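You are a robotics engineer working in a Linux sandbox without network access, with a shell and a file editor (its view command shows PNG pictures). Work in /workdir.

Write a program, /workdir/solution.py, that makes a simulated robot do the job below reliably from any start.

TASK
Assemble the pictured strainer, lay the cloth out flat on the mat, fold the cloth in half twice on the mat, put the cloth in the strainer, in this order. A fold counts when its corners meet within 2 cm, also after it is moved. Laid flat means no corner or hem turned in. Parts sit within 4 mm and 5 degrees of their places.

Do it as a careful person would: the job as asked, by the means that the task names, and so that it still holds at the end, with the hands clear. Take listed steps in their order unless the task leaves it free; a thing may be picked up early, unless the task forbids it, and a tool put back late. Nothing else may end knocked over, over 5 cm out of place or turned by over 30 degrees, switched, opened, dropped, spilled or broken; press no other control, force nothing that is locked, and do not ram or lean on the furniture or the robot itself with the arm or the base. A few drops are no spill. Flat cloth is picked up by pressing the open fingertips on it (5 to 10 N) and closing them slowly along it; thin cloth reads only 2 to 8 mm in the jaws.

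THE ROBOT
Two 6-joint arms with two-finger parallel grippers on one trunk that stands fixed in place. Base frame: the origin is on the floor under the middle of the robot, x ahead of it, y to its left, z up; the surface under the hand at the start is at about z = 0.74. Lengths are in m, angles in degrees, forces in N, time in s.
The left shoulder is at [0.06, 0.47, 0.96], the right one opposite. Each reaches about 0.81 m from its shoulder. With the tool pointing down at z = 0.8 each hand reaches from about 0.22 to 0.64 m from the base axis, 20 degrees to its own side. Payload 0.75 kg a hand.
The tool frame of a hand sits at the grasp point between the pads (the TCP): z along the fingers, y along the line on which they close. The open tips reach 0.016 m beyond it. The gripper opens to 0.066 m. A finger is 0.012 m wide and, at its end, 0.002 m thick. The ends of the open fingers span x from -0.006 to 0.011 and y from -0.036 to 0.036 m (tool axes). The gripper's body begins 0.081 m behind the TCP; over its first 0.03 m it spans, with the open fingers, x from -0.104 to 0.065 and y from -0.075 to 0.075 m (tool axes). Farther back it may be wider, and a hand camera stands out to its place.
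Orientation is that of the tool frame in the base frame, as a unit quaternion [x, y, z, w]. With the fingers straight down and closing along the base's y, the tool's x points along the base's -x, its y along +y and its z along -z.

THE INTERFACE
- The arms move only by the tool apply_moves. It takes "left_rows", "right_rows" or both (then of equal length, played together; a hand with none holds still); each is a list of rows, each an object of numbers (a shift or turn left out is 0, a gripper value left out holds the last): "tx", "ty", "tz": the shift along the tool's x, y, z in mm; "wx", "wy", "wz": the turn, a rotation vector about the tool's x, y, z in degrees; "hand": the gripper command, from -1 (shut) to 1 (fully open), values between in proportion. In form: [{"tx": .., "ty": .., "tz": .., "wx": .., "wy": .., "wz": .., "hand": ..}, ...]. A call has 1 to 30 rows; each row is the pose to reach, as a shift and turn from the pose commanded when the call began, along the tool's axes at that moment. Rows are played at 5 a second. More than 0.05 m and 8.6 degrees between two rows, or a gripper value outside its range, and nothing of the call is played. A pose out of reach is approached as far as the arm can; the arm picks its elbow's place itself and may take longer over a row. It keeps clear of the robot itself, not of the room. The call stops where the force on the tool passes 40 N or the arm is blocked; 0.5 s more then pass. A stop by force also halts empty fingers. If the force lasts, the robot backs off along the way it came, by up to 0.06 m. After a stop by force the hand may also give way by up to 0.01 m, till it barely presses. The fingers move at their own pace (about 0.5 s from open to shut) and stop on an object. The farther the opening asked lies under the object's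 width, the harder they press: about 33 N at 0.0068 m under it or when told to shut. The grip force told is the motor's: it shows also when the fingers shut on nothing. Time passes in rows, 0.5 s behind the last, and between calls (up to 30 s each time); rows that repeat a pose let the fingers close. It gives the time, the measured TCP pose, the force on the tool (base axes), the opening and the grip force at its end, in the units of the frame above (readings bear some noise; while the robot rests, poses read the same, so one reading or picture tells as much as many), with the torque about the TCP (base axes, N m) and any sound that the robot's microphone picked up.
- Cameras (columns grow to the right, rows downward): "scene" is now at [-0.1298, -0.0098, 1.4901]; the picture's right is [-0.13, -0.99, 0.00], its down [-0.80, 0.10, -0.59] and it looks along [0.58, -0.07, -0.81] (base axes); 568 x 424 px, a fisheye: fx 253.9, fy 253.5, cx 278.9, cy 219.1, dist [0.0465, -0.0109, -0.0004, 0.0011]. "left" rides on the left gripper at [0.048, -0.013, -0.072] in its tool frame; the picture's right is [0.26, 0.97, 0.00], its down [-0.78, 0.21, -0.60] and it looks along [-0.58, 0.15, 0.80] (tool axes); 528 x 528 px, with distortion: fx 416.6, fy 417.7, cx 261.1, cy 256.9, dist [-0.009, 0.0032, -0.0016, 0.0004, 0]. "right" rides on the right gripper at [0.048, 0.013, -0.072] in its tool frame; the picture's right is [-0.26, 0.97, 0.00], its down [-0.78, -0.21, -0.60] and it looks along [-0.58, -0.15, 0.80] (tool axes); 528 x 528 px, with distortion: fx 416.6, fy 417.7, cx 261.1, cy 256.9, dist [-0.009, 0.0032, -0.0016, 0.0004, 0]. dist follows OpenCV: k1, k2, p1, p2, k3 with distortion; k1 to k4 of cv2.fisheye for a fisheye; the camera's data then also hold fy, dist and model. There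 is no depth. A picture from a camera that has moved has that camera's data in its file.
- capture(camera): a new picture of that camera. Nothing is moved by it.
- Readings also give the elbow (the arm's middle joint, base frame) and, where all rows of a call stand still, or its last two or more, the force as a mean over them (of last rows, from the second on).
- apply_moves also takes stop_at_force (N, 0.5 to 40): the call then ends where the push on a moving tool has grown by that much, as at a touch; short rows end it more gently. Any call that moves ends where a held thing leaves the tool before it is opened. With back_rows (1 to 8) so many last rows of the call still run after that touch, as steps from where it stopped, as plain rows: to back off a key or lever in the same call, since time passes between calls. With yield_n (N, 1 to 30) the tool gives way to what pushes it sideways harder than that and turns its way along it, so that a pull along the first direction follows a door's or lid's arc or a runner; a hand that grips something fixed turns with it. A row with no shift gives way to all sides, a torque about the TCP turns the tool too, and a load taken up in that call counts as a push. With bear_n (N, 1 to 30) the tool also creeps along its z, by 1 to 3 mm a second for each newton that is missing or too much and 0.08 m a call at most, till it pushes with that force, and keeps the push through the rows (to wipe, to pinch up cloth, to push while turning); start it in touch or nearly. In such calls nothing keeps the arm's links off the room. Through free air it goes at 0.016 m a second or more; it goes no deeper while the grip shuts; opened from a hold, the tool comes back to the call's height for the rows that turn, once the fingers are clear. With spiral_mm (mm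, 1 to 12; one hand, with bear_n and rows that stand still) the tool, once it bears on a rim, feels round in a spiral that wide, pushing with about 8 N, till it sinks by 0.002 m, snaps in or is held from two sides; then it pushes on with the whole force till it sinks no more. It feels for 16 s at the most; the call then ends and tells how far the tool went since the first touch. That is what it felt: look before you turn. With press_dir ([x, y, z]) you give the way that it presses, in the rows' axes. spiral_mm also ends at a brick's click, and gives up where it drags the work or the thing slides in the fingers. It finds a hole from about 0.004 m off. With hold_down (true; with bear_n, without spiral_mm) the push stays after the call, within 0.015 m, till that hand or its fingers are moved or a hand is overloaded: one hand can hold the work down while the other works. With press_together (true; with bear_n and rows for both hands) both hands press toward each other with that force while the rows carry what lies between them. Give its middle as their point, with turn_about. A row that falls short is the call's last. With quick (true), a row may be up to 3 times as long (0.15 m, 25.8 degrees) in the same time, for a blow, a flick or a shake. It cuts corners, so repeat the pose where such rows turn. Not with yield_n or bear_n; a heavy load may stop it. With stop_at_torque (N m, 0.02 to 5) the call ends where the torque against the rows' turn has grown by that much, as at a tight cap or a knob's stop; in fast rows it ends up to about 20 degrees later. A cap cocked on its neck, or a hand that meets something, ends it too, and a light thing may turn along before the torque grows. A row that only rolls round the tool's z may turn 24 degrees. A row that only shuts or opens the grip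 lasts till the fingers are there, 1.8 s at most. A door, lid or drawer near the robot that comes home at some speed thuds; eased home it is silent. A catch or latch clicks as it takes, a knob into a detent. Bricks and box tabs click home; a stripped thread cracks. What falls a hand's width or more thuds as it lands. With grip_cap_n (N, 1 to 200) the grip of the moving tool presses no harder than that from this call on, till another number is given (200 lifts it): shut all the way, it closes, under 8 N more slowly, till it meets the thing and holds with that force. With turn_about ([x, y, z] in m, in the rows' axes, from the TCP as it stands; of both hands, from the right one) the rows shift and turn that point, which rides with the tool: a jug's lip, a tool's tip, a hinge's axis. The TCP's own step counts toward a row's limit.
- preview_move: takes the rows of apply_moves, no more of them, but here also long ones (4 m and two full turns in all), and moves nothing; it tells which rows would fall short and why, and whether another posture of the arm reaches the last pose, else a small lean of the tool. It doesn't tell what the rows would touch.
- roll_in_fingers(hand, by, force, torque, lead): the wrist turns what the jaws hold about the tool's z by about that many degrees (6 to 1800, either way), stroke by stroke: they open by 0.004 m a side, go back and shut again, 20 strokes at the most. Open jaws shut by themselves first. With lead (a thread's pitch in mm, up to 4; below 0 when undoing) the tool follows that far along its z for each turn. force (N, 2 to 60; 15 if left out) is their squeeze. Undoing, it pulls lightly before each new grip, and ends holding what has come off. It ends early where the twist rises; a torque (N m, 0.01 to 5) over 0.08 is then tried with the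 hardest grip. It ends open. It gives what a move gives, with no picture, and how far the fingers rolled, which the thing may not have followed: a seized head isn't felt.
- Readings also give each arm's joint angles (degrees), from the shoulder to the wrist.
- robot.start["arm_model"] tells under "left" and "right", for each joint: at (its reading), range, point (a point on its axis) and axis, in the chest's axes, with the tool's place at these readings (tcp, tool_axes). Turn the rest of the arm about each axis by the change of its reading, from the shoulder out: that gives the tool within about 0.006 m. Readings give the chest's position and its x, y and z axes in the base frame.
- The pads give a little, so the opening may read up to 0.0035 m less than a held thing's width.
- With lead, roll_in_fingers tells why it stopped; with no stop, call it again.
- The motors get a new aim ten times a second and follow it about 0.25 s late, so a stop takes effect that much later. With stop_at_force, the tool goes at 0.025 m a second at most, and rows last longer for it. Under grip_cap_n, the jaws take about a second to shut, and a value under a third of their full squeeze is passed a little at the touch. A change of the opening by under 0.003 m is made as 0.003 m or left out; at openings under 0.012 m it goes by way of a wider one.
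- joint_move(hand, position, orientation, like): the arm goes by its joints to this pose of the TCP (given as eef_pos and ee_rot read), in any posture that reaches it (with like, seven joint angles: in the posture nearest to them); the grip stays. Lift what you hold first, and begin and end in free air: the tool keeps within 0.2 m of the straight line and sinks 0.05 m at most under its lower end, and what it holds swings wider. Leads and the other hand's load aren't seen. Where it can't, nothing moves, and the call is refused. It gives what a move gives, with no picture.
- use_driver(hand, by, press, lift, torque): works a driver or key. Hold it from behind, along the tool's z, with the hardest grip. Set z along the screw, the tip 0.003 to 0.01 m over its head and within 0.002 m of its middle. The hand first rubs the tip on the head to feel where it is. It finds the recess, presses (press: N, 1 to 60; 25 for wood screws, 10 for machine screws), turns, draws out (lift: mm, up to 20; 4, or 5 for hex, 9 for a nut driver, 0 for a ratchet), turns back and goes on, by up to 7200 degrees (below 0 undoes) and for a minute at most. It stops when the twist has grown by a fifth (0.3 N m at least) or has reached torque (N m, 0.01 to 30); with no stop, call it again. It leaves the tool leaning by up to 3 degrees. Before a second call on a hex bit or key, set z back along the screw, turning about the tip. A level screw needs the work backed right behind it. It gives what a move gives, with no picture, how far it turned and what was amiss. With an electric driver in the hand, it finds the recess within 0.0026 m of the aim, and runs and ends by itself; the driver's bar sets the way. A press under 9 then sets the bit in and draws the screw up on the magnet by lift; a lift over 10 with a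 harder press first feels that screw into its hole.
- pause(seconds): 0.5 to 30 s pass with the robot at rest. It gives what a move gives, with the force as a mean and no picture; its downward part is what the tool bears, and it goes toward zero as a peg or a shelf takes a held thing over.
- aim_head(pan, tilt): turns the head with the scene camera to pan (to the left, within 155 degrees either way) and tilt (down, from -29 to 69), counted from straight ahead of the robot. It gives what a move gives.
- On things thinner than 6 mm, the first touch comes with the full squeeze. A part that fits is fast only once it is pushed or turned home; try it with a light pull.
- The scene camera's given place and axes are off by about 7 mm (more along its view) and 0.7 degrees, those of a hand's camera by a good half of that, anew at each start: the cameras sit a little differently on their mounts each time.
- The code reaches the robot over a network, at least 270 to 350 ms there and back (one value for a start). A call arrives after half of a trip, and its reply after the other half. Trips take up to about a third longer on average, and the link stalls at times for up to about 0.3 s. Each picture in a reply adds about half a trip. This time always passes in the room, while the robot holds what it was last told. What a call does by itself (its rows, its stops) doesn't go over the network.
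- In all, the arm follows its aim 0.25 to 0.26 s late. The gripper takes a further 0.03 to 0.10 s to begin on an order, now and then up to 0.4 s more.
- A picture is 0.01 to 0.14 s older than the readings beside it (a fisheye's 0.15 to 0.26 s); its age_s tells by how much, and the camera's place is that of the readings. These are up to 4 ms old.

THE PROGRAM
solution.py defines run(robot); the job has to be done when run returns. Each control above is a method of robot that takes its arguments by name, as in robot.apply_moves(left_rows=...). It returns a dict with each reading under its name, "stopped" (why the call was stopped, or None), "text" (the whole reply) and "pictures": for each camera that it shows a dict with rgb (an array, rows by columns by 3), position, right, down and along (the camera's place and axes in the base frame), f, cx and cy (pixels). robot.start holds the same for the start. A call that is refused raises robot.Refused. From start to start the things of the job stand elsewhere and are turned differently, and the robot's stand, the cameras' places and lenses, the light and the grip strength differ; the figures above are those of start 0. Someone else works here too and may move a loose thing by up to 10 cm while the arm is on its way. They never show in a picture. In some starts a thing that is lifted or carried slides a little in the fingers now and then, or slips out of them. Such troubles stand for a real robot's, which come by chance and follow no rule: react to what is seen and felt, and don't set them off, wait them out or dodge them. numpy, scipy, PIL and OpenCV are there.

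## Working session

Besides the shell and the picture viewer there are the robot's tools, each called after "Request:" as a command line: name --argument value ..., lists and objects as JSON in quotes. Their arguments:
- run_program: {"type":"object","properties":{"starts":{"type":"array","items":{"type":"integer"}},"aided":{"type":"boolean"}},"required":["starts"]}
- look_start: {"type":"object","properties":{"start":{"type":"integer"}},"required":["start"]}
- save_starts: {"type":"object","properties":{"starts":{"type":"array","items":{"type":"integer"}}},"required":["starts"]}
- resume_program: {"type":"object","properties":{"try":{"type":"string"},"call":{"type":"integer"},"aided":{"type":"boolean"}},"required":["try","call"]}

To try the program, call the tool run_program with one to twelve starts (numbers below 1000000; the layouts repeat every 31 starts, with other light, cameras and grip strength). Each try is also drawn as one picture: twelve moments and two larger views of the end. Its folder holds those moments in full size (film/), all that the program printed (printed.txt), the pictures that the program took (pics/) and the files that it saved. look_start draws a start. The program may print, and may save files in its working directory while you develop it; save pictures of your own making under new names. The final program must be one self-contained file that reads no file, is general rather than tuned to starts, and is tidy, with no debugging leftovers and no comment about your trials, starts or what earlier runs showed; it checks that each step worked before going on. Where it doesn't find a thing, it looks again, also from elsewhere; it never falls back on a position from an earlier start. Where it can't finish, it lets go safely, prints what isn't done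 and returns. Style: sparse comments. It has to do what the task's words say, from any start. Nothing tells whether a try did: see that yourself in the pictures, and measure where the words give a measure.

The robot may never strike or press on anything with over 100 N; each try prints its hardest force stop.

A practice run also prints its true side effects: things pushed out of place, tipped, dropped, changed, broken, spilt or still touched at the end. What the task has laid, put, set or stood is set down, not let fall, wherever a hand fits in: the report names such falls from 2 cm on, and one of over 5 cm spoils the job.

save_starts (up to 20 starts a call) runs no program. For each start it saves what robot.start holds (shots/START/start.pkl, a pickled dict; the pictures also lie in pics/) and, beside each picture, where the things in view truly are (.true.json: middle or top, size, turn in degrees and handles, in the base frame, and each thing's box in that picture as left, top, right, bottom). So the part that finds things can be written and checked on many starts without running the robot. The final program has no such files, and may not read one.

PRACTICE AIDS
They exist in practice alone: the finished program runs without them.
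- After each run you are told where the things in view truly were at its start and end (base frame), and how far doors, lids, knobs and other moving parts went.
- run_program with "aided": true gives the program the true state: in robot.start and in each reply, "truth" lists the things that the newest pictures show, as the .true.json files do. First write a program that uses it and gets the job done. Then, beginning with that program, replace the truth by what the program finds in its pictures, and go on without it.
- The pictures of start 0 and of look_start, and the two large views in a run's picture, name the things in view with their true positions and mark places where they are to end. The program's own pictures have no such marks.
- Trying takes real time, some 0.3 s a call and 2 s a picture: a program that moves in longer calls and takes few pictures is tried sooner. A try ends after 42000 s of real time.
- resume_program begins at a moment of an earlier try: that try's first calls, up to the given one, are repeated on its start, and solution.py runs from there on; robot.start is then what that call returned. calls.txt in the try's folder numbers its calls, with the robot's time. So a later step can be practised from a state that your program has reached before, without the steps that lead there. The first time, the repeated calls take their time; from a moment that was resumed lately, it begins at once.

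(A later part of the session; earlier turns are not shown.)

```bash
cd /workdir && cat src/70_cloth.py
```

```text
# ---------------------------------------------------------------- handling the cloth

PRESS = 6.0
EMPTY = 0.0007
FIRM = 0.0014
LEANS = np.array([np.zeros(3)] + [toward(way) * size for size in range(4, 62, 4) for way in range(0, 360, 30)])
# The open fingertips close along a heading and meet at the spot, while the hand slides that way by so much.
# Slack is how far the heading may be changed; another try is made so much farther along it.
Pinch = collections.namedtuple('Pinch', 'spot closing opening slide slack creep press', defaults=(0, 0, 0, PRESS))
# Letting go: the hands' lean, how far they open, how far they then sweep on, and how far they rise while opening.
Release = collections.namedtuple('Release', 'lean opening sweep lift')
PLAIN, LOW, SWEEP = Release(0, 0.03, 0, 0), Release(0, 0.04, 0, -0.007), Release(30, 0.016, 0.028, 0.005)


def upright(T):
    """A tool's lean, as a rotation vector in degrees, and its orientation without it."""
    lean = unit(np.cross(T[:3, 2], UP)) * np.degrees(np.arccos(min(1, -T[2, 2])))
    return lean, turn(-np.radians(lean)) @ T[:3, :3]


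def pairings(options):
    """Choices of one (cost, poses...) for each arm in which the arms keep apart: their costs and first poses, cheapest first."""
    for choice in sorted(itertools.product(*options.values()), key=lambda c: sum(option[0] for option in c)):
        poses = {arm: option[1] for arm, option in zip(options, choice)}
        if len(choice) == 1 or (all(hand_gap(A, B) > 0.011 for A, B in zip(choice[0][1:], choice[1][1:]))
                                and arm_gap({arm: arm.reach(T, margin=-3) for arm, T in poses.items()}) > 0.008):
            yield sum(option[0] for option in choice), poses


def together(options):
    return next(pairings(options), (np.inf, None))


def part(routes, first, end=None):
    return {arm: route[first:end] for arm, route in routes.items()}


def stage(routes, index):
    return {arm: route[index] for arm, route in routes.items()}


def standing(point, R, opening):
    """The pose in which the lowest edge of the fingertips is as high as the point below their middle."""
    return pose(point + UP * (0.006 * abs(R[2, 0]) + opening / 2 * abs(R[2, 1])) - R[:, 2] * TIP, R)


class Handling:
    """Looking at, pinching, carrying and releasing cloth with one hand or both."""

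    def __init__(self, rig, mat, sieve):
        self.rig, self.mat = rig, mat
        self.middle = mat[:3, 3]
        self.note_strainer(sieve)

    def note_strainer(self, sieve):
        dish = sieve @ inverse(SIEVE_SEAT)
        self.sieve = sieve
        self.obstacles = [(DISH, dish), (SIEVE, sieve)] + [(RAIL, dish @ seat) for seat in RAIL_SEATS]

    def ground(self, p):
        if square_distance(self.sieve, p) < 0.101:
            return self.sieve[2, 3] + MESH_HEIGHT
        return MAT_TOP if square_distance(self.mat, p) < MAT_HALF else TABLE

    def crowding(self, T):
        """A cost for a hand close to the strainer, the table or what stands behind the mat; infinite if too close."""
        body = apply(T, HAND.points)
        low = body[body[:, 2] < 0.85]
        room = body[body[:, 0] > 0.22, 2].min(initial=1) - MAT_TOP + 0.005
        if len(low):
            room = min([room] + [shape.distance(S, low) for shape, S in self.obstacles])
        behind = body[body[:, 1] < self.middle[1] + 0.3] - self.middle
        beyond = (behind[:, 0] - MAT_HALF - 0.15 * behind[:, 2]).max(initial=0)
        return np.inf if room < 0.003 else 100 * (max(0, 0.012 - room) + beyond)

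    # ------------------------------------------------------------ looking

    def viewpoints(self, arm, centre, radius, yaws):
        """Costs and poses from which the hand camera sees a circle on the table, steeply and whole."""
        marks = centre + np.array([toward(way) * radius * size for way in range(0, 360, 30) for size in (0.6, 1)])
        found = []
        for yaw, lean, row in itertools.product(yaws, range(-18, 31, 6), (-0.2, -0.1, 0)):
            T = arm.viewpoint(centre, tool_down(yaw, lean), 0.12 + 1.7 * radius, row)
            if T[2, 3] > SAFE_HEIGHT + 0.05 and arm.reach(T, margin=4) is not None:
                own = apply(inverse(T @ arm.mount), marks)
                seen = View.sample(~arm.fingers, own[:, :2] / own[:, 2:] * arm.lens[0] + arm.lens[1])
                found.append((lean / 20 + 10 * (1 - seen.mean()) + self.crowding(T), T))
        return sorted(found, key=lambda option: option[0])[:20]

    def look(self, centre, radius=0.19):
        """Two pictures of the cloth's place: one from each free hand, or both from the hand that gets there."""
        centre = at(centre, self.ground(centre))
        options = {arm: self.viewpoints(arm, centre, radius, arm.bearing(centre) * np.array([1, 0.6, 0.2]))
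                   for arm in self.rig.arms if arm not in self.rig.holding}
        options = {arm: found for arm, found in options.items() if found}
        if len(options) == 2 and abs(centre[1]) < 0.2 and together(options)[1]:
            self.rig.go(together(options)[1])
            return Sight([self.rig.look(arm) for arm in options], centre)
        views = []
        for arm in sorted(options, key=lambda arm: options[arm][0][0] - arm.side * centre[1] * 10)[:1]:
            turned = [] if self.rig.holding else -arm.side * np.array([55, 43])
            for found in (options[arm], self.viewpoints(arm, centre, radius, turned)):
                for _, T in found[:1]:
                    self.rig.go({arm: T})
                    views.append(self.rig.look(arm))
        if not views:
            raise Failed('no hand camera gets to see the cloth')
        return Sight(views, centre)

    def find(self, guess=None, radius=0.19):
        """A sight of the whole cloth."""
        def places():
            if guess is not None:
                yield guess
            self.rig.park()
            yield from cloth_places(self.rig.look())
            yield from (self.middle + [dx, dy, 0] for dx, dy in ((0.08, 0.33), (0, 0), (-0.05, -0.325), (0, 0.55)))

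        for place in places():
            with contextlib.suppress(Failed):
                sight = self.look(place, radius)
                if sight.found and not sight.whole:
                    sight = self.look(sight.middle, 0.22)
                if sight.found:
                    return sight
        raise Failed('the cloth was not found')

    # ------------------------------------------------------------ planning

    def grips(self, arm, pinch, flip):
        """Costs and tool poses for the pinch, with the hand camera on one side of the closing line."""
        found, others = [], [other.tool(other.goal) for other in self.rig.holding]
        for swerve, lean in itertools.product(np.arange(-pinch.slack, pinch.slack + 1, 15), range(-44, 45, 4)):
            closing = pinch.closing + swerve
            end = standing(at(pinch.spot, self.ground(pinch.spot)), tool_down(closing + flip, lean), pinch.opening)
            T = shifted(end, -toward(pinch.closing) * pinch.slide)
            if all(arm.reach(S, margin=2) is not None for S in (T, backed(T, 0.05), end)) and all(hand_gap(T, S) > 0.015 for S in others):
                cost = abs(swerve) / 15 + abs(lean) / 20 + abs(wrap(closing + flip - arm.bearing(pinch.spot))) / 120 + self.crowding(T)
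                found += [(cost, T, end)] * bool(cost < np.inf and self.crowding(end) < np.inf)
        return found

    def holds(self, arm, point, before, swing, lean):
        """Costs and poses with the fingertips at point that follow the pose before, turned by swing and leaned as wanted."""
        leaned, R = upright(before)
        roll = arm.reach(before, margin=-3)[5]
        twists = (0, 9, -9) if abs(roll) > 2.6 else (0,)
        costs = norm(LEANS - lean) / 10 + (norm(LEANS - leaned) / 12) ** 2
        for i, twist in itertools.product(np.argsort(costs), twists):
            S = turn(np.radians(LEANS[i])) @ spin(swing + twist) @ R
            T = pose(point - S[:, 2] * TIP, S)
            joints = arm.reach(T, margin=2)
            if joints is not None and abs(joints[5] - roll) < 2.8 and self.crowding(T) < 2:
                yield costs[i] + abs(twist) / 10, T, nudged(before, difference(T, before) / 2)

    def plan(self, poses, routes, turns=None, lean=0):
        """Cost and routes of poses that take the fingertips through the points, turning them about the vertical by so many degrees."""
        begin = {arm: arm.reach(T, margin=-3) for arm, T in poses.items()}
        if any(q is None for q in begin.values()):
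            return np.inf, None
        total, legs = 0, []
        for i in range(len(next(iter(routes.values())))):
            for count in (1, 20, 90):
                cost, leg = together({arm: list(itertools.islice(self.holds(
                    arm, np.array(routes[arm][i], float), T, np.diff(turns[arm], prepend=0)[i] if turns else 0, lean), count))
                    for arm, T in poses.items()})
                if leg:
                    break
            else:
                dbg('no leg', i, [routes[arm][i] for arm in routes]) if os.environ.get('LEGS') else None  # DBG
                return np.inf, None
            total, poses, legs = total + cost, leg, legs + [leg]
        planned = {arm: [leg[arm] for leg in legs] for arm in poses}
        try:
            self.rig.lines(planned, 0.03, begin)
        except Failed:
            return np.inf, None
        return total / len(legs), planned

    def choose(self, pinches, routes=None, turns=None):
        """The cost and the poses of the best way to make the pinches and then follow the routes."""
        options = {(arm, flip): self.grips(arm, pinch, flip) for arm, pinch in pinches.items() for flip in (90, -90)}
        best = np.inf, None
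        for flips in itertools.product((90, -90), repeat=len(pinches)):
            for cost, poses in itertools.islice(pairings({arm: options[arm, flip] for arm, flip in zip(pinches, flips)}), 0, 12, 4):
                if cost < best[0] and self.way_up(poses):
                    cost += self.plan(poses, routes, turns)[0] if routes else 0
                    best = min(best, (cost, poses), key=lambda b: b[0])
                    if cost < np.inf:
                        break
        return best

    # ------------------------------------------------------------ touching

    def way_up(self, poses, sweep=np.zeros(3)):
        """Routes that take the hands from these poses, after a level sweep, up to a safe height."""
        routes = {}
        for arm, T in poses.items():
            p, back = tips(T) + sweep, at(-T[:3, 2], 0)
            routes[arm] = [p, p + back * 0.02 + UP * 0.035, at(p + back * 0.06, max(SAFE_HEIGHT, p[2] + 0.06))][0 if sweep.any() else 1:]
        return self.plan(poses, routes)[1]

    def come_down(self, poses, ends, openings):
        """Bring the hands from above, the way they would leave the poses, to the ends; a hand that has no part makes room."""
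        rig, above = self.rig, self.way_up(poses)
        if not above:
            raise Failed('the hands do not get down to the cloth')
        if len(poses) + len(rig.holding) == 1:
            rig.park(rig.other(*poses))
        rig.go(stage(above, -1), openings)
        return rig.follow({arm: [above[arm][0], T] for arm, T in ends.items()}, 0.025)

    def pinch(self, pinches, poses, least=FIRM, tries=3, most=FULL_OPEN):
        """Come down on the cloth and pinch it; a hand that gets too little tries again, wider. True if every hand holds some.

        A hand that reads more than most has caught several layers: it tries again, narrower.
        """
        rig, arms = self.rig, list(poses)
        self.come_down(poses, {arm: backed(T, 0.016) for arm, T in poses.items()}, {arm: pinches[arm].opening for arm in arms})
        rig.holding += arms
        for left in reversed(range(tries)):
            if rig.stopped or not self.gather(pinches, poses):
                return False
            if max(arm.width for arm in arms) > most:
                wider, most = -0.012, FULL_OPEN
            else:
                wider, arms = 0.012, [arm for arm in arms if arm.width < least]
            if not arms or not left:
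                break
            pinches = {arm: pinches[arm]._replace(spot=pinches[arm].spot + toward(pinches[arm].closing) * pinches[arm].creep,
                                                  opening=min(pinches[arm].opening + wider, FULL_OPEN)) for arm in arms}
            poses = {arm: shifted(poses[arm], toward(pinches[arm].closing) * pinches[arm].creep) for arm in arms}
            rig.follow({arm: [shifted(arm.tool(arm.goal), UP * 0.004)] for arm in arms}, widths=dict.fromkeys(arms, 0.02))
            rig.follow({arm: [backed(T, 0.016)] for arm, T in poses.items()}, 0.008, widths={arm: pinches[arm].opening for arm in arms})
        return self.has_cloth()

    def smooth(self, strokes, height):
        """Stroke outward over a corner with each shut hand, at that height, press it down and draw it on by the stroke's slide."""
        poses = self.choose(strokes)[1]
        if not poses:
            raise Failed('the hands do not reach the cloth\'s corners')
        begin = {arm: shifted(T, UP * height - toward(strokes[arm].closing) * 0.03) for arm, T in poses.items()}
        done = (self.come_down(begin, begin, 0.0) and self.rig.follow({arm: [shifted(T, UP * height)] for arm, T in poses.items()}, 0.008)
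                and self.gather(strokes, poses))
        self.withdraw(list(poses))
        return done

    def creep(self, routes):
        """Follow the routes in short moves, taking out after each what the joints have lagged."""
        paths = self.rig.lines(routes, 0.0075)
        for i in range(len(next(iter(paths.values())))):
            if not self.rig.play(part(paths, i, i + 1), stop_at_force=25):
                return False
            dbg('creep', [(mm(difference(arm.tool(), arm.tool(arm.goal)))[:3].tolist(), dbg_lower_tip(arm)) for arm in paths])  # DBG
            for arm in paths:
                arm.bias = arm.bias + 0.7 * np.clip(arm.goal - arm.q, -0.02, 0.02)
        return True

    def drag(self, routes, opening):
        """Press the fingertips on the cloth at the first poses and draw it through the others, making up for the arms' lag."""
        rig, arms, begin = self.rig, list(routes), stage(routes, 0)
        done = self.come_down(begin, {arm: shifted(T, UP * 0.016) for arm, T in begin.items()}, opening)
        rig.settle(arms, 0.002, 1, 2)
        lead = dict.fromkeys(arms, np.zeros(3))
        for i in [*range(len(routes[arms[0]])), -1]:
            poses = stage(routes, i)
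            done = done and rig.follow({arm: [shifted(T, lead[arm])] for arm, T in poses.items()}, 0.008, forces=dict.fromkeys(arms, -4.5 * UP))
            lead = {arm: np.clip(lead[arm] + 0.5 * at(tips(T) - tips(arm.tool()), 0), -0.015, 0.015) for arm, T in poses.items()}
            dbg('drawn', i, [(mm(tips(arm.tool()) - tips(T)).tolist(), last_force(arm)) for arm, T in poses.items()]); dbg_layers('D', self)  # DBG
        rig.follow({arm: [shifted(arm.tool(), UP * z) for z in (0.002, 0.02)] for arm in arms}, 0.01)
        self.withdraw(arms)
        return done

    def draw(self, spots, middles, swings):
        """Draw the cloth with a shut hand on each spot, so that its middle passes through the points, turned by the swings."""
        pinches = {arm: Pinch(spot, heading(spot - middles[0]), 0, slack=90) for arm, spot in spots.items()}
        points = {arm: [at(p + spin(s) @ (spot - middles[0]), MAT_TOP + 0.008) for p, s in zip(middles[1:], swings[1:])] for arm, spot in spots.items()}
        turns = dict.fromkeys(spots, swings[1:])
        poses = self.choose(pinches, points, turns)[1]
        if not poses:
            raise Failed('the hands do not reach across the cloth')
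        routes = self.plan(poses, points, turns)[1]
        dbg('draw', [[int(norm(upright(T)[0])) for T in [poses[arm]] + route] for arm, route in routes.items()])  # DBG
        return self.drag({arm: [standing(at(tips(T), MAT_TOP + 0.002), T[:3, :3], 0.004) for T in [poses[arm]] + route] for arm, route in routes.items()}, 0.0)

    def gather(self, pinches, poses):
        """Press the open fingertips down and close them slowly."""
        rig, arms = self.rig, list(poses)
        rig.settle(arms, 0.002, 1, 2)
        if not rig.follow({arm: [shifted(T, -UP * 0.001)] for arm, T in poses.items()}, 0.006):
            return False
        rig.play({arm: [arm.goal] * 2 for arm in arms}, None, {arm: np.outer([0.5, 1], -pinches[arm].press * UP) for arm in arms})
        dbg('pressed', [(arm.name, mm(difference(arm.tool(), T)), last_force(arm), np.round(T[:3, 0], 1), int(norm(upright(T)[0]))) for arm, T in poses.items()])  # DBG
        shares = np.linspace(0, 1, 6)[1:]
        slides = {arm: toward(pinches[arm].closing) * pinches[arm].slide for arm in arms}
        routes = {arm: [shifted(T, slides[arm] * s) for s in shares] for arm, T in poses.items()}
        forces = {arm: 50 * slides[arm] - pinches[arm].press * UP for arm in arms}
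        done = rig.play(rig.lines(routes, 0.05), {arm: pinches[arm].opening * (1 - shares) for arm in arms}, forces)
        if not done and 'left the tool' in rig.stopped:
            # A first wrinkle that slips from between the fingers ends the call early.
            done = rig.follow(part(routes, -1), widths=dict.fromkeys(arms, 0), forces=forces)
        dbg('pinched', [(arm.name, arm.width, mm(difference(arm.tool(), routes[arm][-1]))[:3]) for arm in arms], [round(pinches[arm].opening * 1000) for arm in arms])  # DBG
        return done

    def has_cloth(self):
        return not self.rig.stopped and all(arm.width > EMPTY for arm in self.rig.holding)

    def held_at(self):
        return {arm: tips(arm.tool(arm.goal)) for arm in self.rig.holding}

    def carry(self, routes, turns=None, step=0.025, lean=0):
        """Take the fingertips through the routes. True if the cloth is still held at the end."""
        planned = self.plan({arm: arm.tool(arm.goal) for arm in routes}, routes, turns, lean)[1]
        if not planned:
            raise Failed('the hands do not reach the cloth\'s place')
        self.rig.follow(planned, step)
        return self.has_cloth()

    def release(self, style=PLAIN, way=np.zeros(3), keep=()):
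        """Open while the hands move along way, which unrolls the pinched hem, and rise. The arms in keep hold on."""
        rig = self.rig
        poses, rig.holding = {arm: arm.tool(arm.goal) for arm in rig.holding if arm not in keep}, list(keep)
        way = way * (style.sweep > 0)
        ends = self.plan(poses, {arm: [tips(T) + way * style.opening / 2 + UP * style.lift] for arm, T in poses.items()})[1]
        paths = rig.lines({arm: [nudged(T, difference(ends[arm][0] if ends else T, T) * s) for s in (1 / 3, 2 / 3, 1)] for arm, T in poses.items()}, 0.05)
        rig.play(paths, {arm: np.linspace(0, style.opening, len(path) + 1)[1:] for arm, path in paths.items()})
        self.withdraw(list(poses), way * style.sweep)

    def withdraw(self, arms, sweep=np.zeros(3)):
        poses = {arm: arm.tool(arm.goal) for arm in arms}
        straight = {arm: [shifted(T, UP * 0.1)] for arm, T in poses.items()}
        self.rig.follow(self.way_up(poses, sweep) or self.way_up(poses) or straight, 0.018)

    def put_down(self):
        """Lower whatever the hands still hold, and let go."""
        points = self.held_at()
        with contextlib.suppress(Failed):
            if max(p[2] for p in points.values()) > MAT_TOP + 0.03:
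                low = {arm: np.clip(at(p, 0), self.middle + [-0.12, -0.12, 0.02], self.middle + [0.1, 0.35, 0.02]) for arm, p in points.items()}
                self.carry({arm: [at(low[arm], p[2]), low[arm]] for arm, p in points.items()})
        self.release()

    def attempt(self, step, *arguments):
        """Run a step; what it leaves in the hands is put down. True if it came to its end."""
        done = False
        dbg_time(); dbg('STEP', step.__name__)  # DBG
        with contextlib.suppress(Failed, self.rig.robot.Refused):
            step = dbg_trouble(step)  # DBG
            done = step(*arguments)
        if self.rig.holding:
            self.put_down()
        dbg('DONE', step.__name__, done, dbg_widths(self))  # DBG
        return done
```

```bash
cd /workdir && cat src/75_spread.py
```

```text
# ---------------------------------------------------------------- laying the cloth flat

AWAY = toward(0)
# Where the fingertips meet, along the hem and inward from a corner, and their opening.
HEM_GRIPS = [(0.014, 0.011, 0.032), (0.014, 0.016, 0.04)]
ONE_LAYER = 0.0033


def corner_pinch(corner, along, grip, straight=False):
    """A pinch across that hem of the corner which runs most nearly along the given way; also the hem's direction."""
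    inset, depth, opening = grip
    side = np.sign(np.cross(along, corner.inward)[2]) or 1
    hem = along if straight else spin(-45 * side) @ corner.inward
    inward = spin(90 * side) @ hem
    return Pinch(corner.place + hem * inset + inward * depth, heading(inward), opening, slack=45, creep=0.006), hem


def tip_pinch(corner, top_layer):
    """A pinch across the corner's tip; a narrow one takes only the top layer."""
    depth, opening = (0.02, 0.026) if top_layer else (0.015, 0.042)
    return Pinch(corner.place + corner.inward * depth, heading(corner.inward) + 90, opening, slack=45)


def second_pinches(sight, held, doubled):
    """Costs and pinches on a corner next to the held one or, unless the cloth lies doubled, on a hem by the farthest."""
    farthest = norm(sight.outline - held).max()
    for corner in sight.corners:
        distance = norm(corner.place - held)
        if doubled:
            if 0.17 < distance < 0.29:
                yield corner.doubt, tip_pinch(corner, True)
        elif distance > max(farthest - 0.015, SIDE):
            for hem in sight.legs(corner):
                length = min(norm(hem - corner.place), 0.11)
                spot = corner.place + unit(hem - corner.place) * max(length - 0.02, 0.02)
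                inward = sight.inward(spot, 0.015)
                yield (corner.doubt + abs(corner.angle - 90) / 30 + 3 - 30 * length,
                       Pinch(spot + inward * 0.011, heading(inward), 0.032, slack=30, creep=0.006))
        elif distance > 0.19:
            yield 2 * corner.doubt - 1, corner_pinch(corner, unit(held - corner.place), HEM_GRIPS[0])[0]


def is_square(sight, area, side, stray):
    """Whether the footprint is a square of at least that area and side, from which the outline strays no farther."""
    if sight.area < area:
        return False
    _, sides, strays = sight.rectangle()
    dbg('square?', sight.area, np.round(sides * 1000), strays)  # DBG
    return sides.min() > side and strays < stray


class Spreading(Handling):
    def __init__(self, rig, mat, sieve):
        super().__init__(rig, mat, sieve)
        # The flat cloth's place: on the mat, and as far as it allows in both arms' reach.
        self.place = self.middle + [-0.012, np.clip(-0.4 * self.middle[1], -0.02, 0.01), 0]
        self.aloft = at([0.45, self.place[1] + 0.015], 1.01)
        # Pinched corners stay curled up. Once the cloth has been turned over, the near ones curl down, as the folds need them.
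        self.turned_over = False

    def over_edge(self, end, length, low):
        """A landing that draws the hanging cloth up over the table's near edge, which unrolls its hem."""
        marks = (0.02, length + 0.04), (-0.08, length + 0.025), (-0.08, low), (0.01, low)
        return [at([self.middle[0] - MAT_HALF + x, end[1]], TABLE + z) for x, z in marks] + [end]

    def lay(self, routes, way, style, keep=()):
        """Follow the routes, which go that way and down to the mat, and let go there."""
        if not self.carry(routes, step=0.018, lean=np.cross(-way, UP) * style.lean):
            return False
        self.release(style, way, keep)
        return True

    def line(self, middle, width):
        return {arm: middle + [0, arm.side * width / 2, 0] for arm in self.rig.arms}

    def through(self, points):
        return self.carry({arm: [p] for arm, p in points.items()})

    def stretch(self, width):
        """Part the hands over the mat till the cloth just holds them back; returns how far apart they are then, or None if it is lost."""
        rig, lags = self.rig, []
        for wanted in np.arange(min(width, 0.39) - 0.012, 0.4, 0.012):
            if not self.through(self.line(self.aloft, wanted)):
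                return None
            width = tips(rig.left.tool())[1] - tips(rig.right.tool())[1]
            lags.append(wanted - width)
            if len(lags) > 2 and lags[-1] > min(np.min(lags[1:]), 0.003) + 0.0045:
                break
        dbg('stretched', width, dbg_widths(self)); dbg_cloth('taut', self)  # DBG
        return width - 0.002

    def laying_path(self, width, gathered):
        length = min(SIDE - gathered, SIDE ** 2 / (width + 0.025))
        end = self.place + [length - SIDE / 2, max(0, self.middle[1] - 0.145 + width / 2 - self.place[1]), 0.008]
        return self.over_edge(end, length, length - 0.035)

    def lay_out(self, width, gathered, style, keep=()):
        """Lay the cloth that hangs between the hands down."""
        if width is None:
            return False
        first, *path = [self.line(p, width) for p in self.laying_path(width, gathered)]
        if not self.through(first):
            return False
        self.rig.rest(0.8)
        dbg_cloth('curtain', self); dbg(dbg_widths(self))  # DBG
        return self.lay({arm: [points[arm] for points in path] for arm in self.rig.arms}, AWAY, style, keep)

    # ------------------------------------------------------------ from a heap

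    def take_corner(self, corners, top_layer):
        """Pinch the first corner in reach, with the left hand if it gets there. Returns the arm that holds it."""
        for arm, corner in itertools.product(self.rig.arms, corners):
            pinches = {arm: tip_pinch(corner, top_layer)}
            cost, poses = self.choose(pinches)
            if cost < 8:
                dbg('CORNER', arm.name, corner.place, corner.doubt, 'off', dbg_off(self, corner.place), cost, top_layer)  # DBG
                return arm if self.pinch(pinches, poses, tries=2, most=ONE_LAYER if top_layer else FULL_OPEN) else None
        raise Failed('no corner of the cloth is in reach')

    def hang(self, arm, point, roll):
        """Lift the held cloth clear of the table and bring it to point, with the wrist at that angle."""
        T = arm.tool(arm.goal)
        here, inward = tips(T), unit(at(point - tips(T), 0))
        swing = arm.bearing(point) + roll - arm.bearing(here) - wrap(heading(-upright(T)[1][:, 0]) - arm.bearing(here))
        self.rig.park(self.rig.other(arm))
        route = [here + inward * 0.03 + UP * 0.11, at(here + inward * 0.11, 1.09), point]
        return self.carry({arm: route}, {arm: np.array([0, 0.6, 1]) * swing})

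    def trail(self):
        """The left hand hangs the cloth over the mat and draws it down along it. Returns the sight of it."""
        rig, start = self.rig, np.array([0.42, min(self.middle[1], -0.01), 1.13])
        if self.hang(rig.left, start, -30):
            rig.rest(1)
            if self.carry({rig.left: [start + [0, 0.02, -0.04], at(start + [0, 0.36, 0], MAT_TOP + 0.02)]}, step=0.02):
                return self.look(start + [-0.02, 0.1, 0], 0.17)

    def take_second(self, sight, doubled):
        """The right hand pinches the likeliest of the second pinches that it reaches."""
        rig = self.rig
        dbg_cloth('kite', self); dbg('area', sight.area)  # DBG
        for cost, pinch in sorted(second_pinches(sight, self.held_at()[rig.left], doubled), key=lambda option: option[0]):
            dbg('tip', cost, pinch.spot[:2], 'off', dbg_off(self, pinch.spot), norm(pinch.spot - self.held_at()[rig.left]))  # DBG
            poses = self.choose({rig.right: pinch})[1]
            if poses:
                return self.pinch({rig.right: pinch}, poses, tries=2 + doubled, most=ONE_LAYER if doubled else FULL_OPEN)
        return False

    def take_up(self):
        """Lift the cloth with both hands and stretch it in front of the robot; returns how far apart they are, or None."""
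        points = self.held_at()
        apart = points[self.rig.left] - points[self.rig.right]
        width = min(norm(apart) - 0.01, 0.39)
        routes = {arm: [points[arm] + UP * 0.05, p] for arm, p in self.line(self.aloft, width - 0.012).items()}
        return self.stretch(width) if self.carry(routes, dict.fromkeys(routes, [0, wrap(90 - heading(apart))])) else None

    def open_out(self, corners, top_layer):
        """Hang the cloth from a corner, take it with the other hand as well, and lay it out.

        While it comes down doubled, the left hand holds on and the right one changes to a corner next to the held one.
        """
        rig, arm = self.rig, self.take_corner(corners, top_layer)
        if arm is rig.right:
            return (self.hang(arm, np.array([0.36, self.middle[1] - 0.06, 1.1]), 0)
                    and self.carry({arm: [at([0.34, 0.13], MAT_TOP + 0.02)]}, step=0.02))
        sight = arm and self.trail()
        for doubled in (False, True, True):
            if not (sight and sight.found and self.take_second(sight, doubled) and self.lay_out(self.take_up(), 0.02, LOW, [rig.left])):
                return False
            sight = self.look(self.place - AWAY * 0.02, 0.17)
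            if sight.area > 0.7:
                break
        self.release(LOW)
        return True

    # ------------------------------------------------------------ by two corners

    def pair_job(self, sight, a, b, grip):
        """The cost of lifting the cloth by the corners a (left hand) and b and laying it on the mat, and a function that does so."""
        rig, along, straight = self.rig, unit(b.place - a.place), sight.off_hem(a, b) < 0.04
        (left, left_hem), (right, right_hem) = corner_pinch(a, along, grip, straight), corner_pinch(b, -along, grip, straight)
        pinches, middle, apart = {rig.left: left, rig.right: right}, (left.spot + right.spot) / 2, left.spot - right.spot
        swing, gathered = wrap(90 - heading(apart)), grip[1] + grip[2] / 2
        width = np.clip(norm(b.place - a.place), 0.262, 0.272) - 2 * grip[0] + 0.003
        inward = unit(sight.points.mean(0) - middle)
        near = (spin(swing) @ inward)[0] > 0
        path = self.laying_path(width, gathered)
        lifts = [middle + inward * 0.01 + UP * 0.04, at(middle + inward * 0.04, 0.87), at(middle * 0.6 + path[0] * 0.4, 0.96),
                 at(middle * 0.3 + path[0] * 0.7, 1.02)]
        shares = np.array([0, 0, 0.5] + [1] * (len(path) + 1))
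        slack = max(min(norm(apart), width) - 0.017, 0.15)
        widths = [norm(apart) - 0.004] + [slack] * 3 + [width] * len(path)
        routes = {arm: [p + spin(swing * s) @ unit(apart) * arm.side * w / 2 for p, s, w in zip(lifts + path, shares, widths)] for arm in rig.arms}
        turns = {arm: (swing + wrap(heading(-apart) - heading(hem))) * shares for arm, hem in zip(rig.arms, (left_hem, -right_hem))}
        cost, poses = self.choose(pinches, routes, turns)

        def job():
            self.turned_over = near and sight.area > 0.6
            return (self.pinch(pinches, poses) and self.carry(part(routes, 0, 1)) and self.carry(part(routes, 1, 4), part(turns, 1, 4))
                    and self.lay_out(width if straight else self.stretch(slack + 0.01), gathered, PLAIN if near else LOW))

        dbg('hem', cost, [dbg_off(self, c.place) for c in (a, b)], [dbg_ids(self, c.place)[0] for c in (a, b)], straight, 'near' if near else 'far')  # DBG
        return cost + abs(swing) / 60 + 3 * (not near), job

    def lay_by_corners(self, sight, pairs, grip):
        best = np.inf, None
        for doubt, a, b in pairs:
            for left, right in ((a, b), (b, a)):
                if doubt + 1 < best[0] and left.place[1] > right.place[1] - 0.08:
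                    cost, job = self.pair_job(sight, left, right, grip)
                    best = min(best, (doubt + cost / 3, job), key=lambda option: option[0])
        if best[1] is None:
            raise Failed('no two corners of the cloth are in reach')
        return best[1]()

    # ------------------------------------------------------------ truing

    def square_up(self, sight, diagonal):
        """Press the corners of a diagonal down, and stretch it if it is the shorter one."""
        quad = sight.quad()
        lengths = norm(quad[:2] - quad[2:])
        near, far = sight.rectangle()[0][[diagonal, diagonal + 2]]
        short = (lengths[1 - diagonal] - lengths[diagonal]) / 2
        pull, outward = short + 0.007 if short > 0.003 else 0, unit(near - far)
        dbg('diagonal', diagonal, short, pull)  # DBG
        strokes = [Pinch(near + outward * (pull - 0.016), heading(outward), 0, pull, slack=90, press=4),
                   Pinch(far + outward * 0.016, heading(-outward), 0, slack=90, press=5)]
        return self.smooth(dict(zip(self.rig.arms, strokes[::-1] if diagonal else strokes)), 0.008)

    def draw_on_mat(self, sight):
        """Draw the flat cloth to its place by the two corners that lead."""
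        quad = sight.quad()
        middle = quad.mean(0)
        leading = sorted(sorted(quad, key=lambda p: (middle - p) @ (self.place - middle))[:2], key=lambda p: -p[1])
        spots = {arm: p + unit(middle - p) * 0.05 for arm, p in zip(self.rig.arms, leading)}
        swing = -wrap(heading(quad[3] + quad[2] - quad[1] - quad[0]), 90)
        return self.draw(spots, np.linspace(middle, self.place, 4), np.linspace(0, swing, 4))

    def on_mat(self, sight):
        dbg('on mat', square_distance(self.mat, sight.quad()).max() - MAT_HALF)  # DBG
        return square_distance(self.mat, sight.quad()).max() < MAT_HALF + 0.006

    def true_up(self, sight):
        """Bring a cloth that lies nearly flat onto the mat, press its corners down and make it square. Returns the new sight."""
        pressed = False
        for _ in range(5):
            quad = sight.quad()
            lengths = norm(quad[:2] - quad[2:])
            if not self.on_mat(sight) and self.attempt(self.draw_on_mat, sight):
                pass
            elif pressed and np.ptp(lengths) < 0.006:
                break
            else:
                for diagonal in np.argsort(-lengths)[int(pressed):]:
                    self.attempt(self.square_up, sight, diagonal)
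                pressed = True
            sight = self.find(sight.middle)
            dbg_cloth('SQUARED', self)  # DBG
            if not is_square(sight, 0.97, 0.245, 0.022):
                break
        return sight

    def spread(self, sight, loose=None):
        """Lay the cloth flat on the mat, and return the sight of it. A folded cloth is first taken by the corner nearest to loose."""
        pair_tries = fruitless = truings = 0
        self.turned_over = False
        for rounds in range(24):
            dbg_cloth('STATE', self); dbg('area', sight.area)  # DBG
            if (self.turned_over or rounds > 15) and is_square(sight, 0.99, 0.25, 0.019):
                sight, ease, truings = self.true_up(sight), min(truings, 3) / 3, truings + 1
                if is_square(sight, 1.02 - 0.025 * ease, 0.262 - 0.006 * ease, 0.012 + 0.002 * ease) and self.on_mat(sight):
                    return sight
            pairs = [pair for pair in sight.pairs() if pair[0] < (9 if sight.area > 0.7 else 7)][:3]
            if loose is None and pairs and sight.area > 0.33 and abs(sight.middle[1]) < 0.25 and pair_tries < (8 if sight.area > 0.7 else 2):
                done = self.attempt(self.lay_by_corners, sight, pairs, HEM_GRIPS[pair_tries // 2 % 2])
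                pair_tries += 1 if done else 2
            else:
                skip = fruitless % max(1, min(3, len(sight.corners)))
                corners = sight.corners[skip:] + sight.corners[:skip] if loose is None else sorted(sight.corners, key=lambda c: norm(c.place - loose))
                done = self.attempt(self.open_out, corners, loose is not None)
                pair_tries, fruitless, loose, self.turned_over = 0, fruitless + 1, None, False
            sight = self.find(self.place if done else sight.middle)
            fruitless *= sight.area < 0.62
        raise Failed('the cloth could not be laid flat')
```

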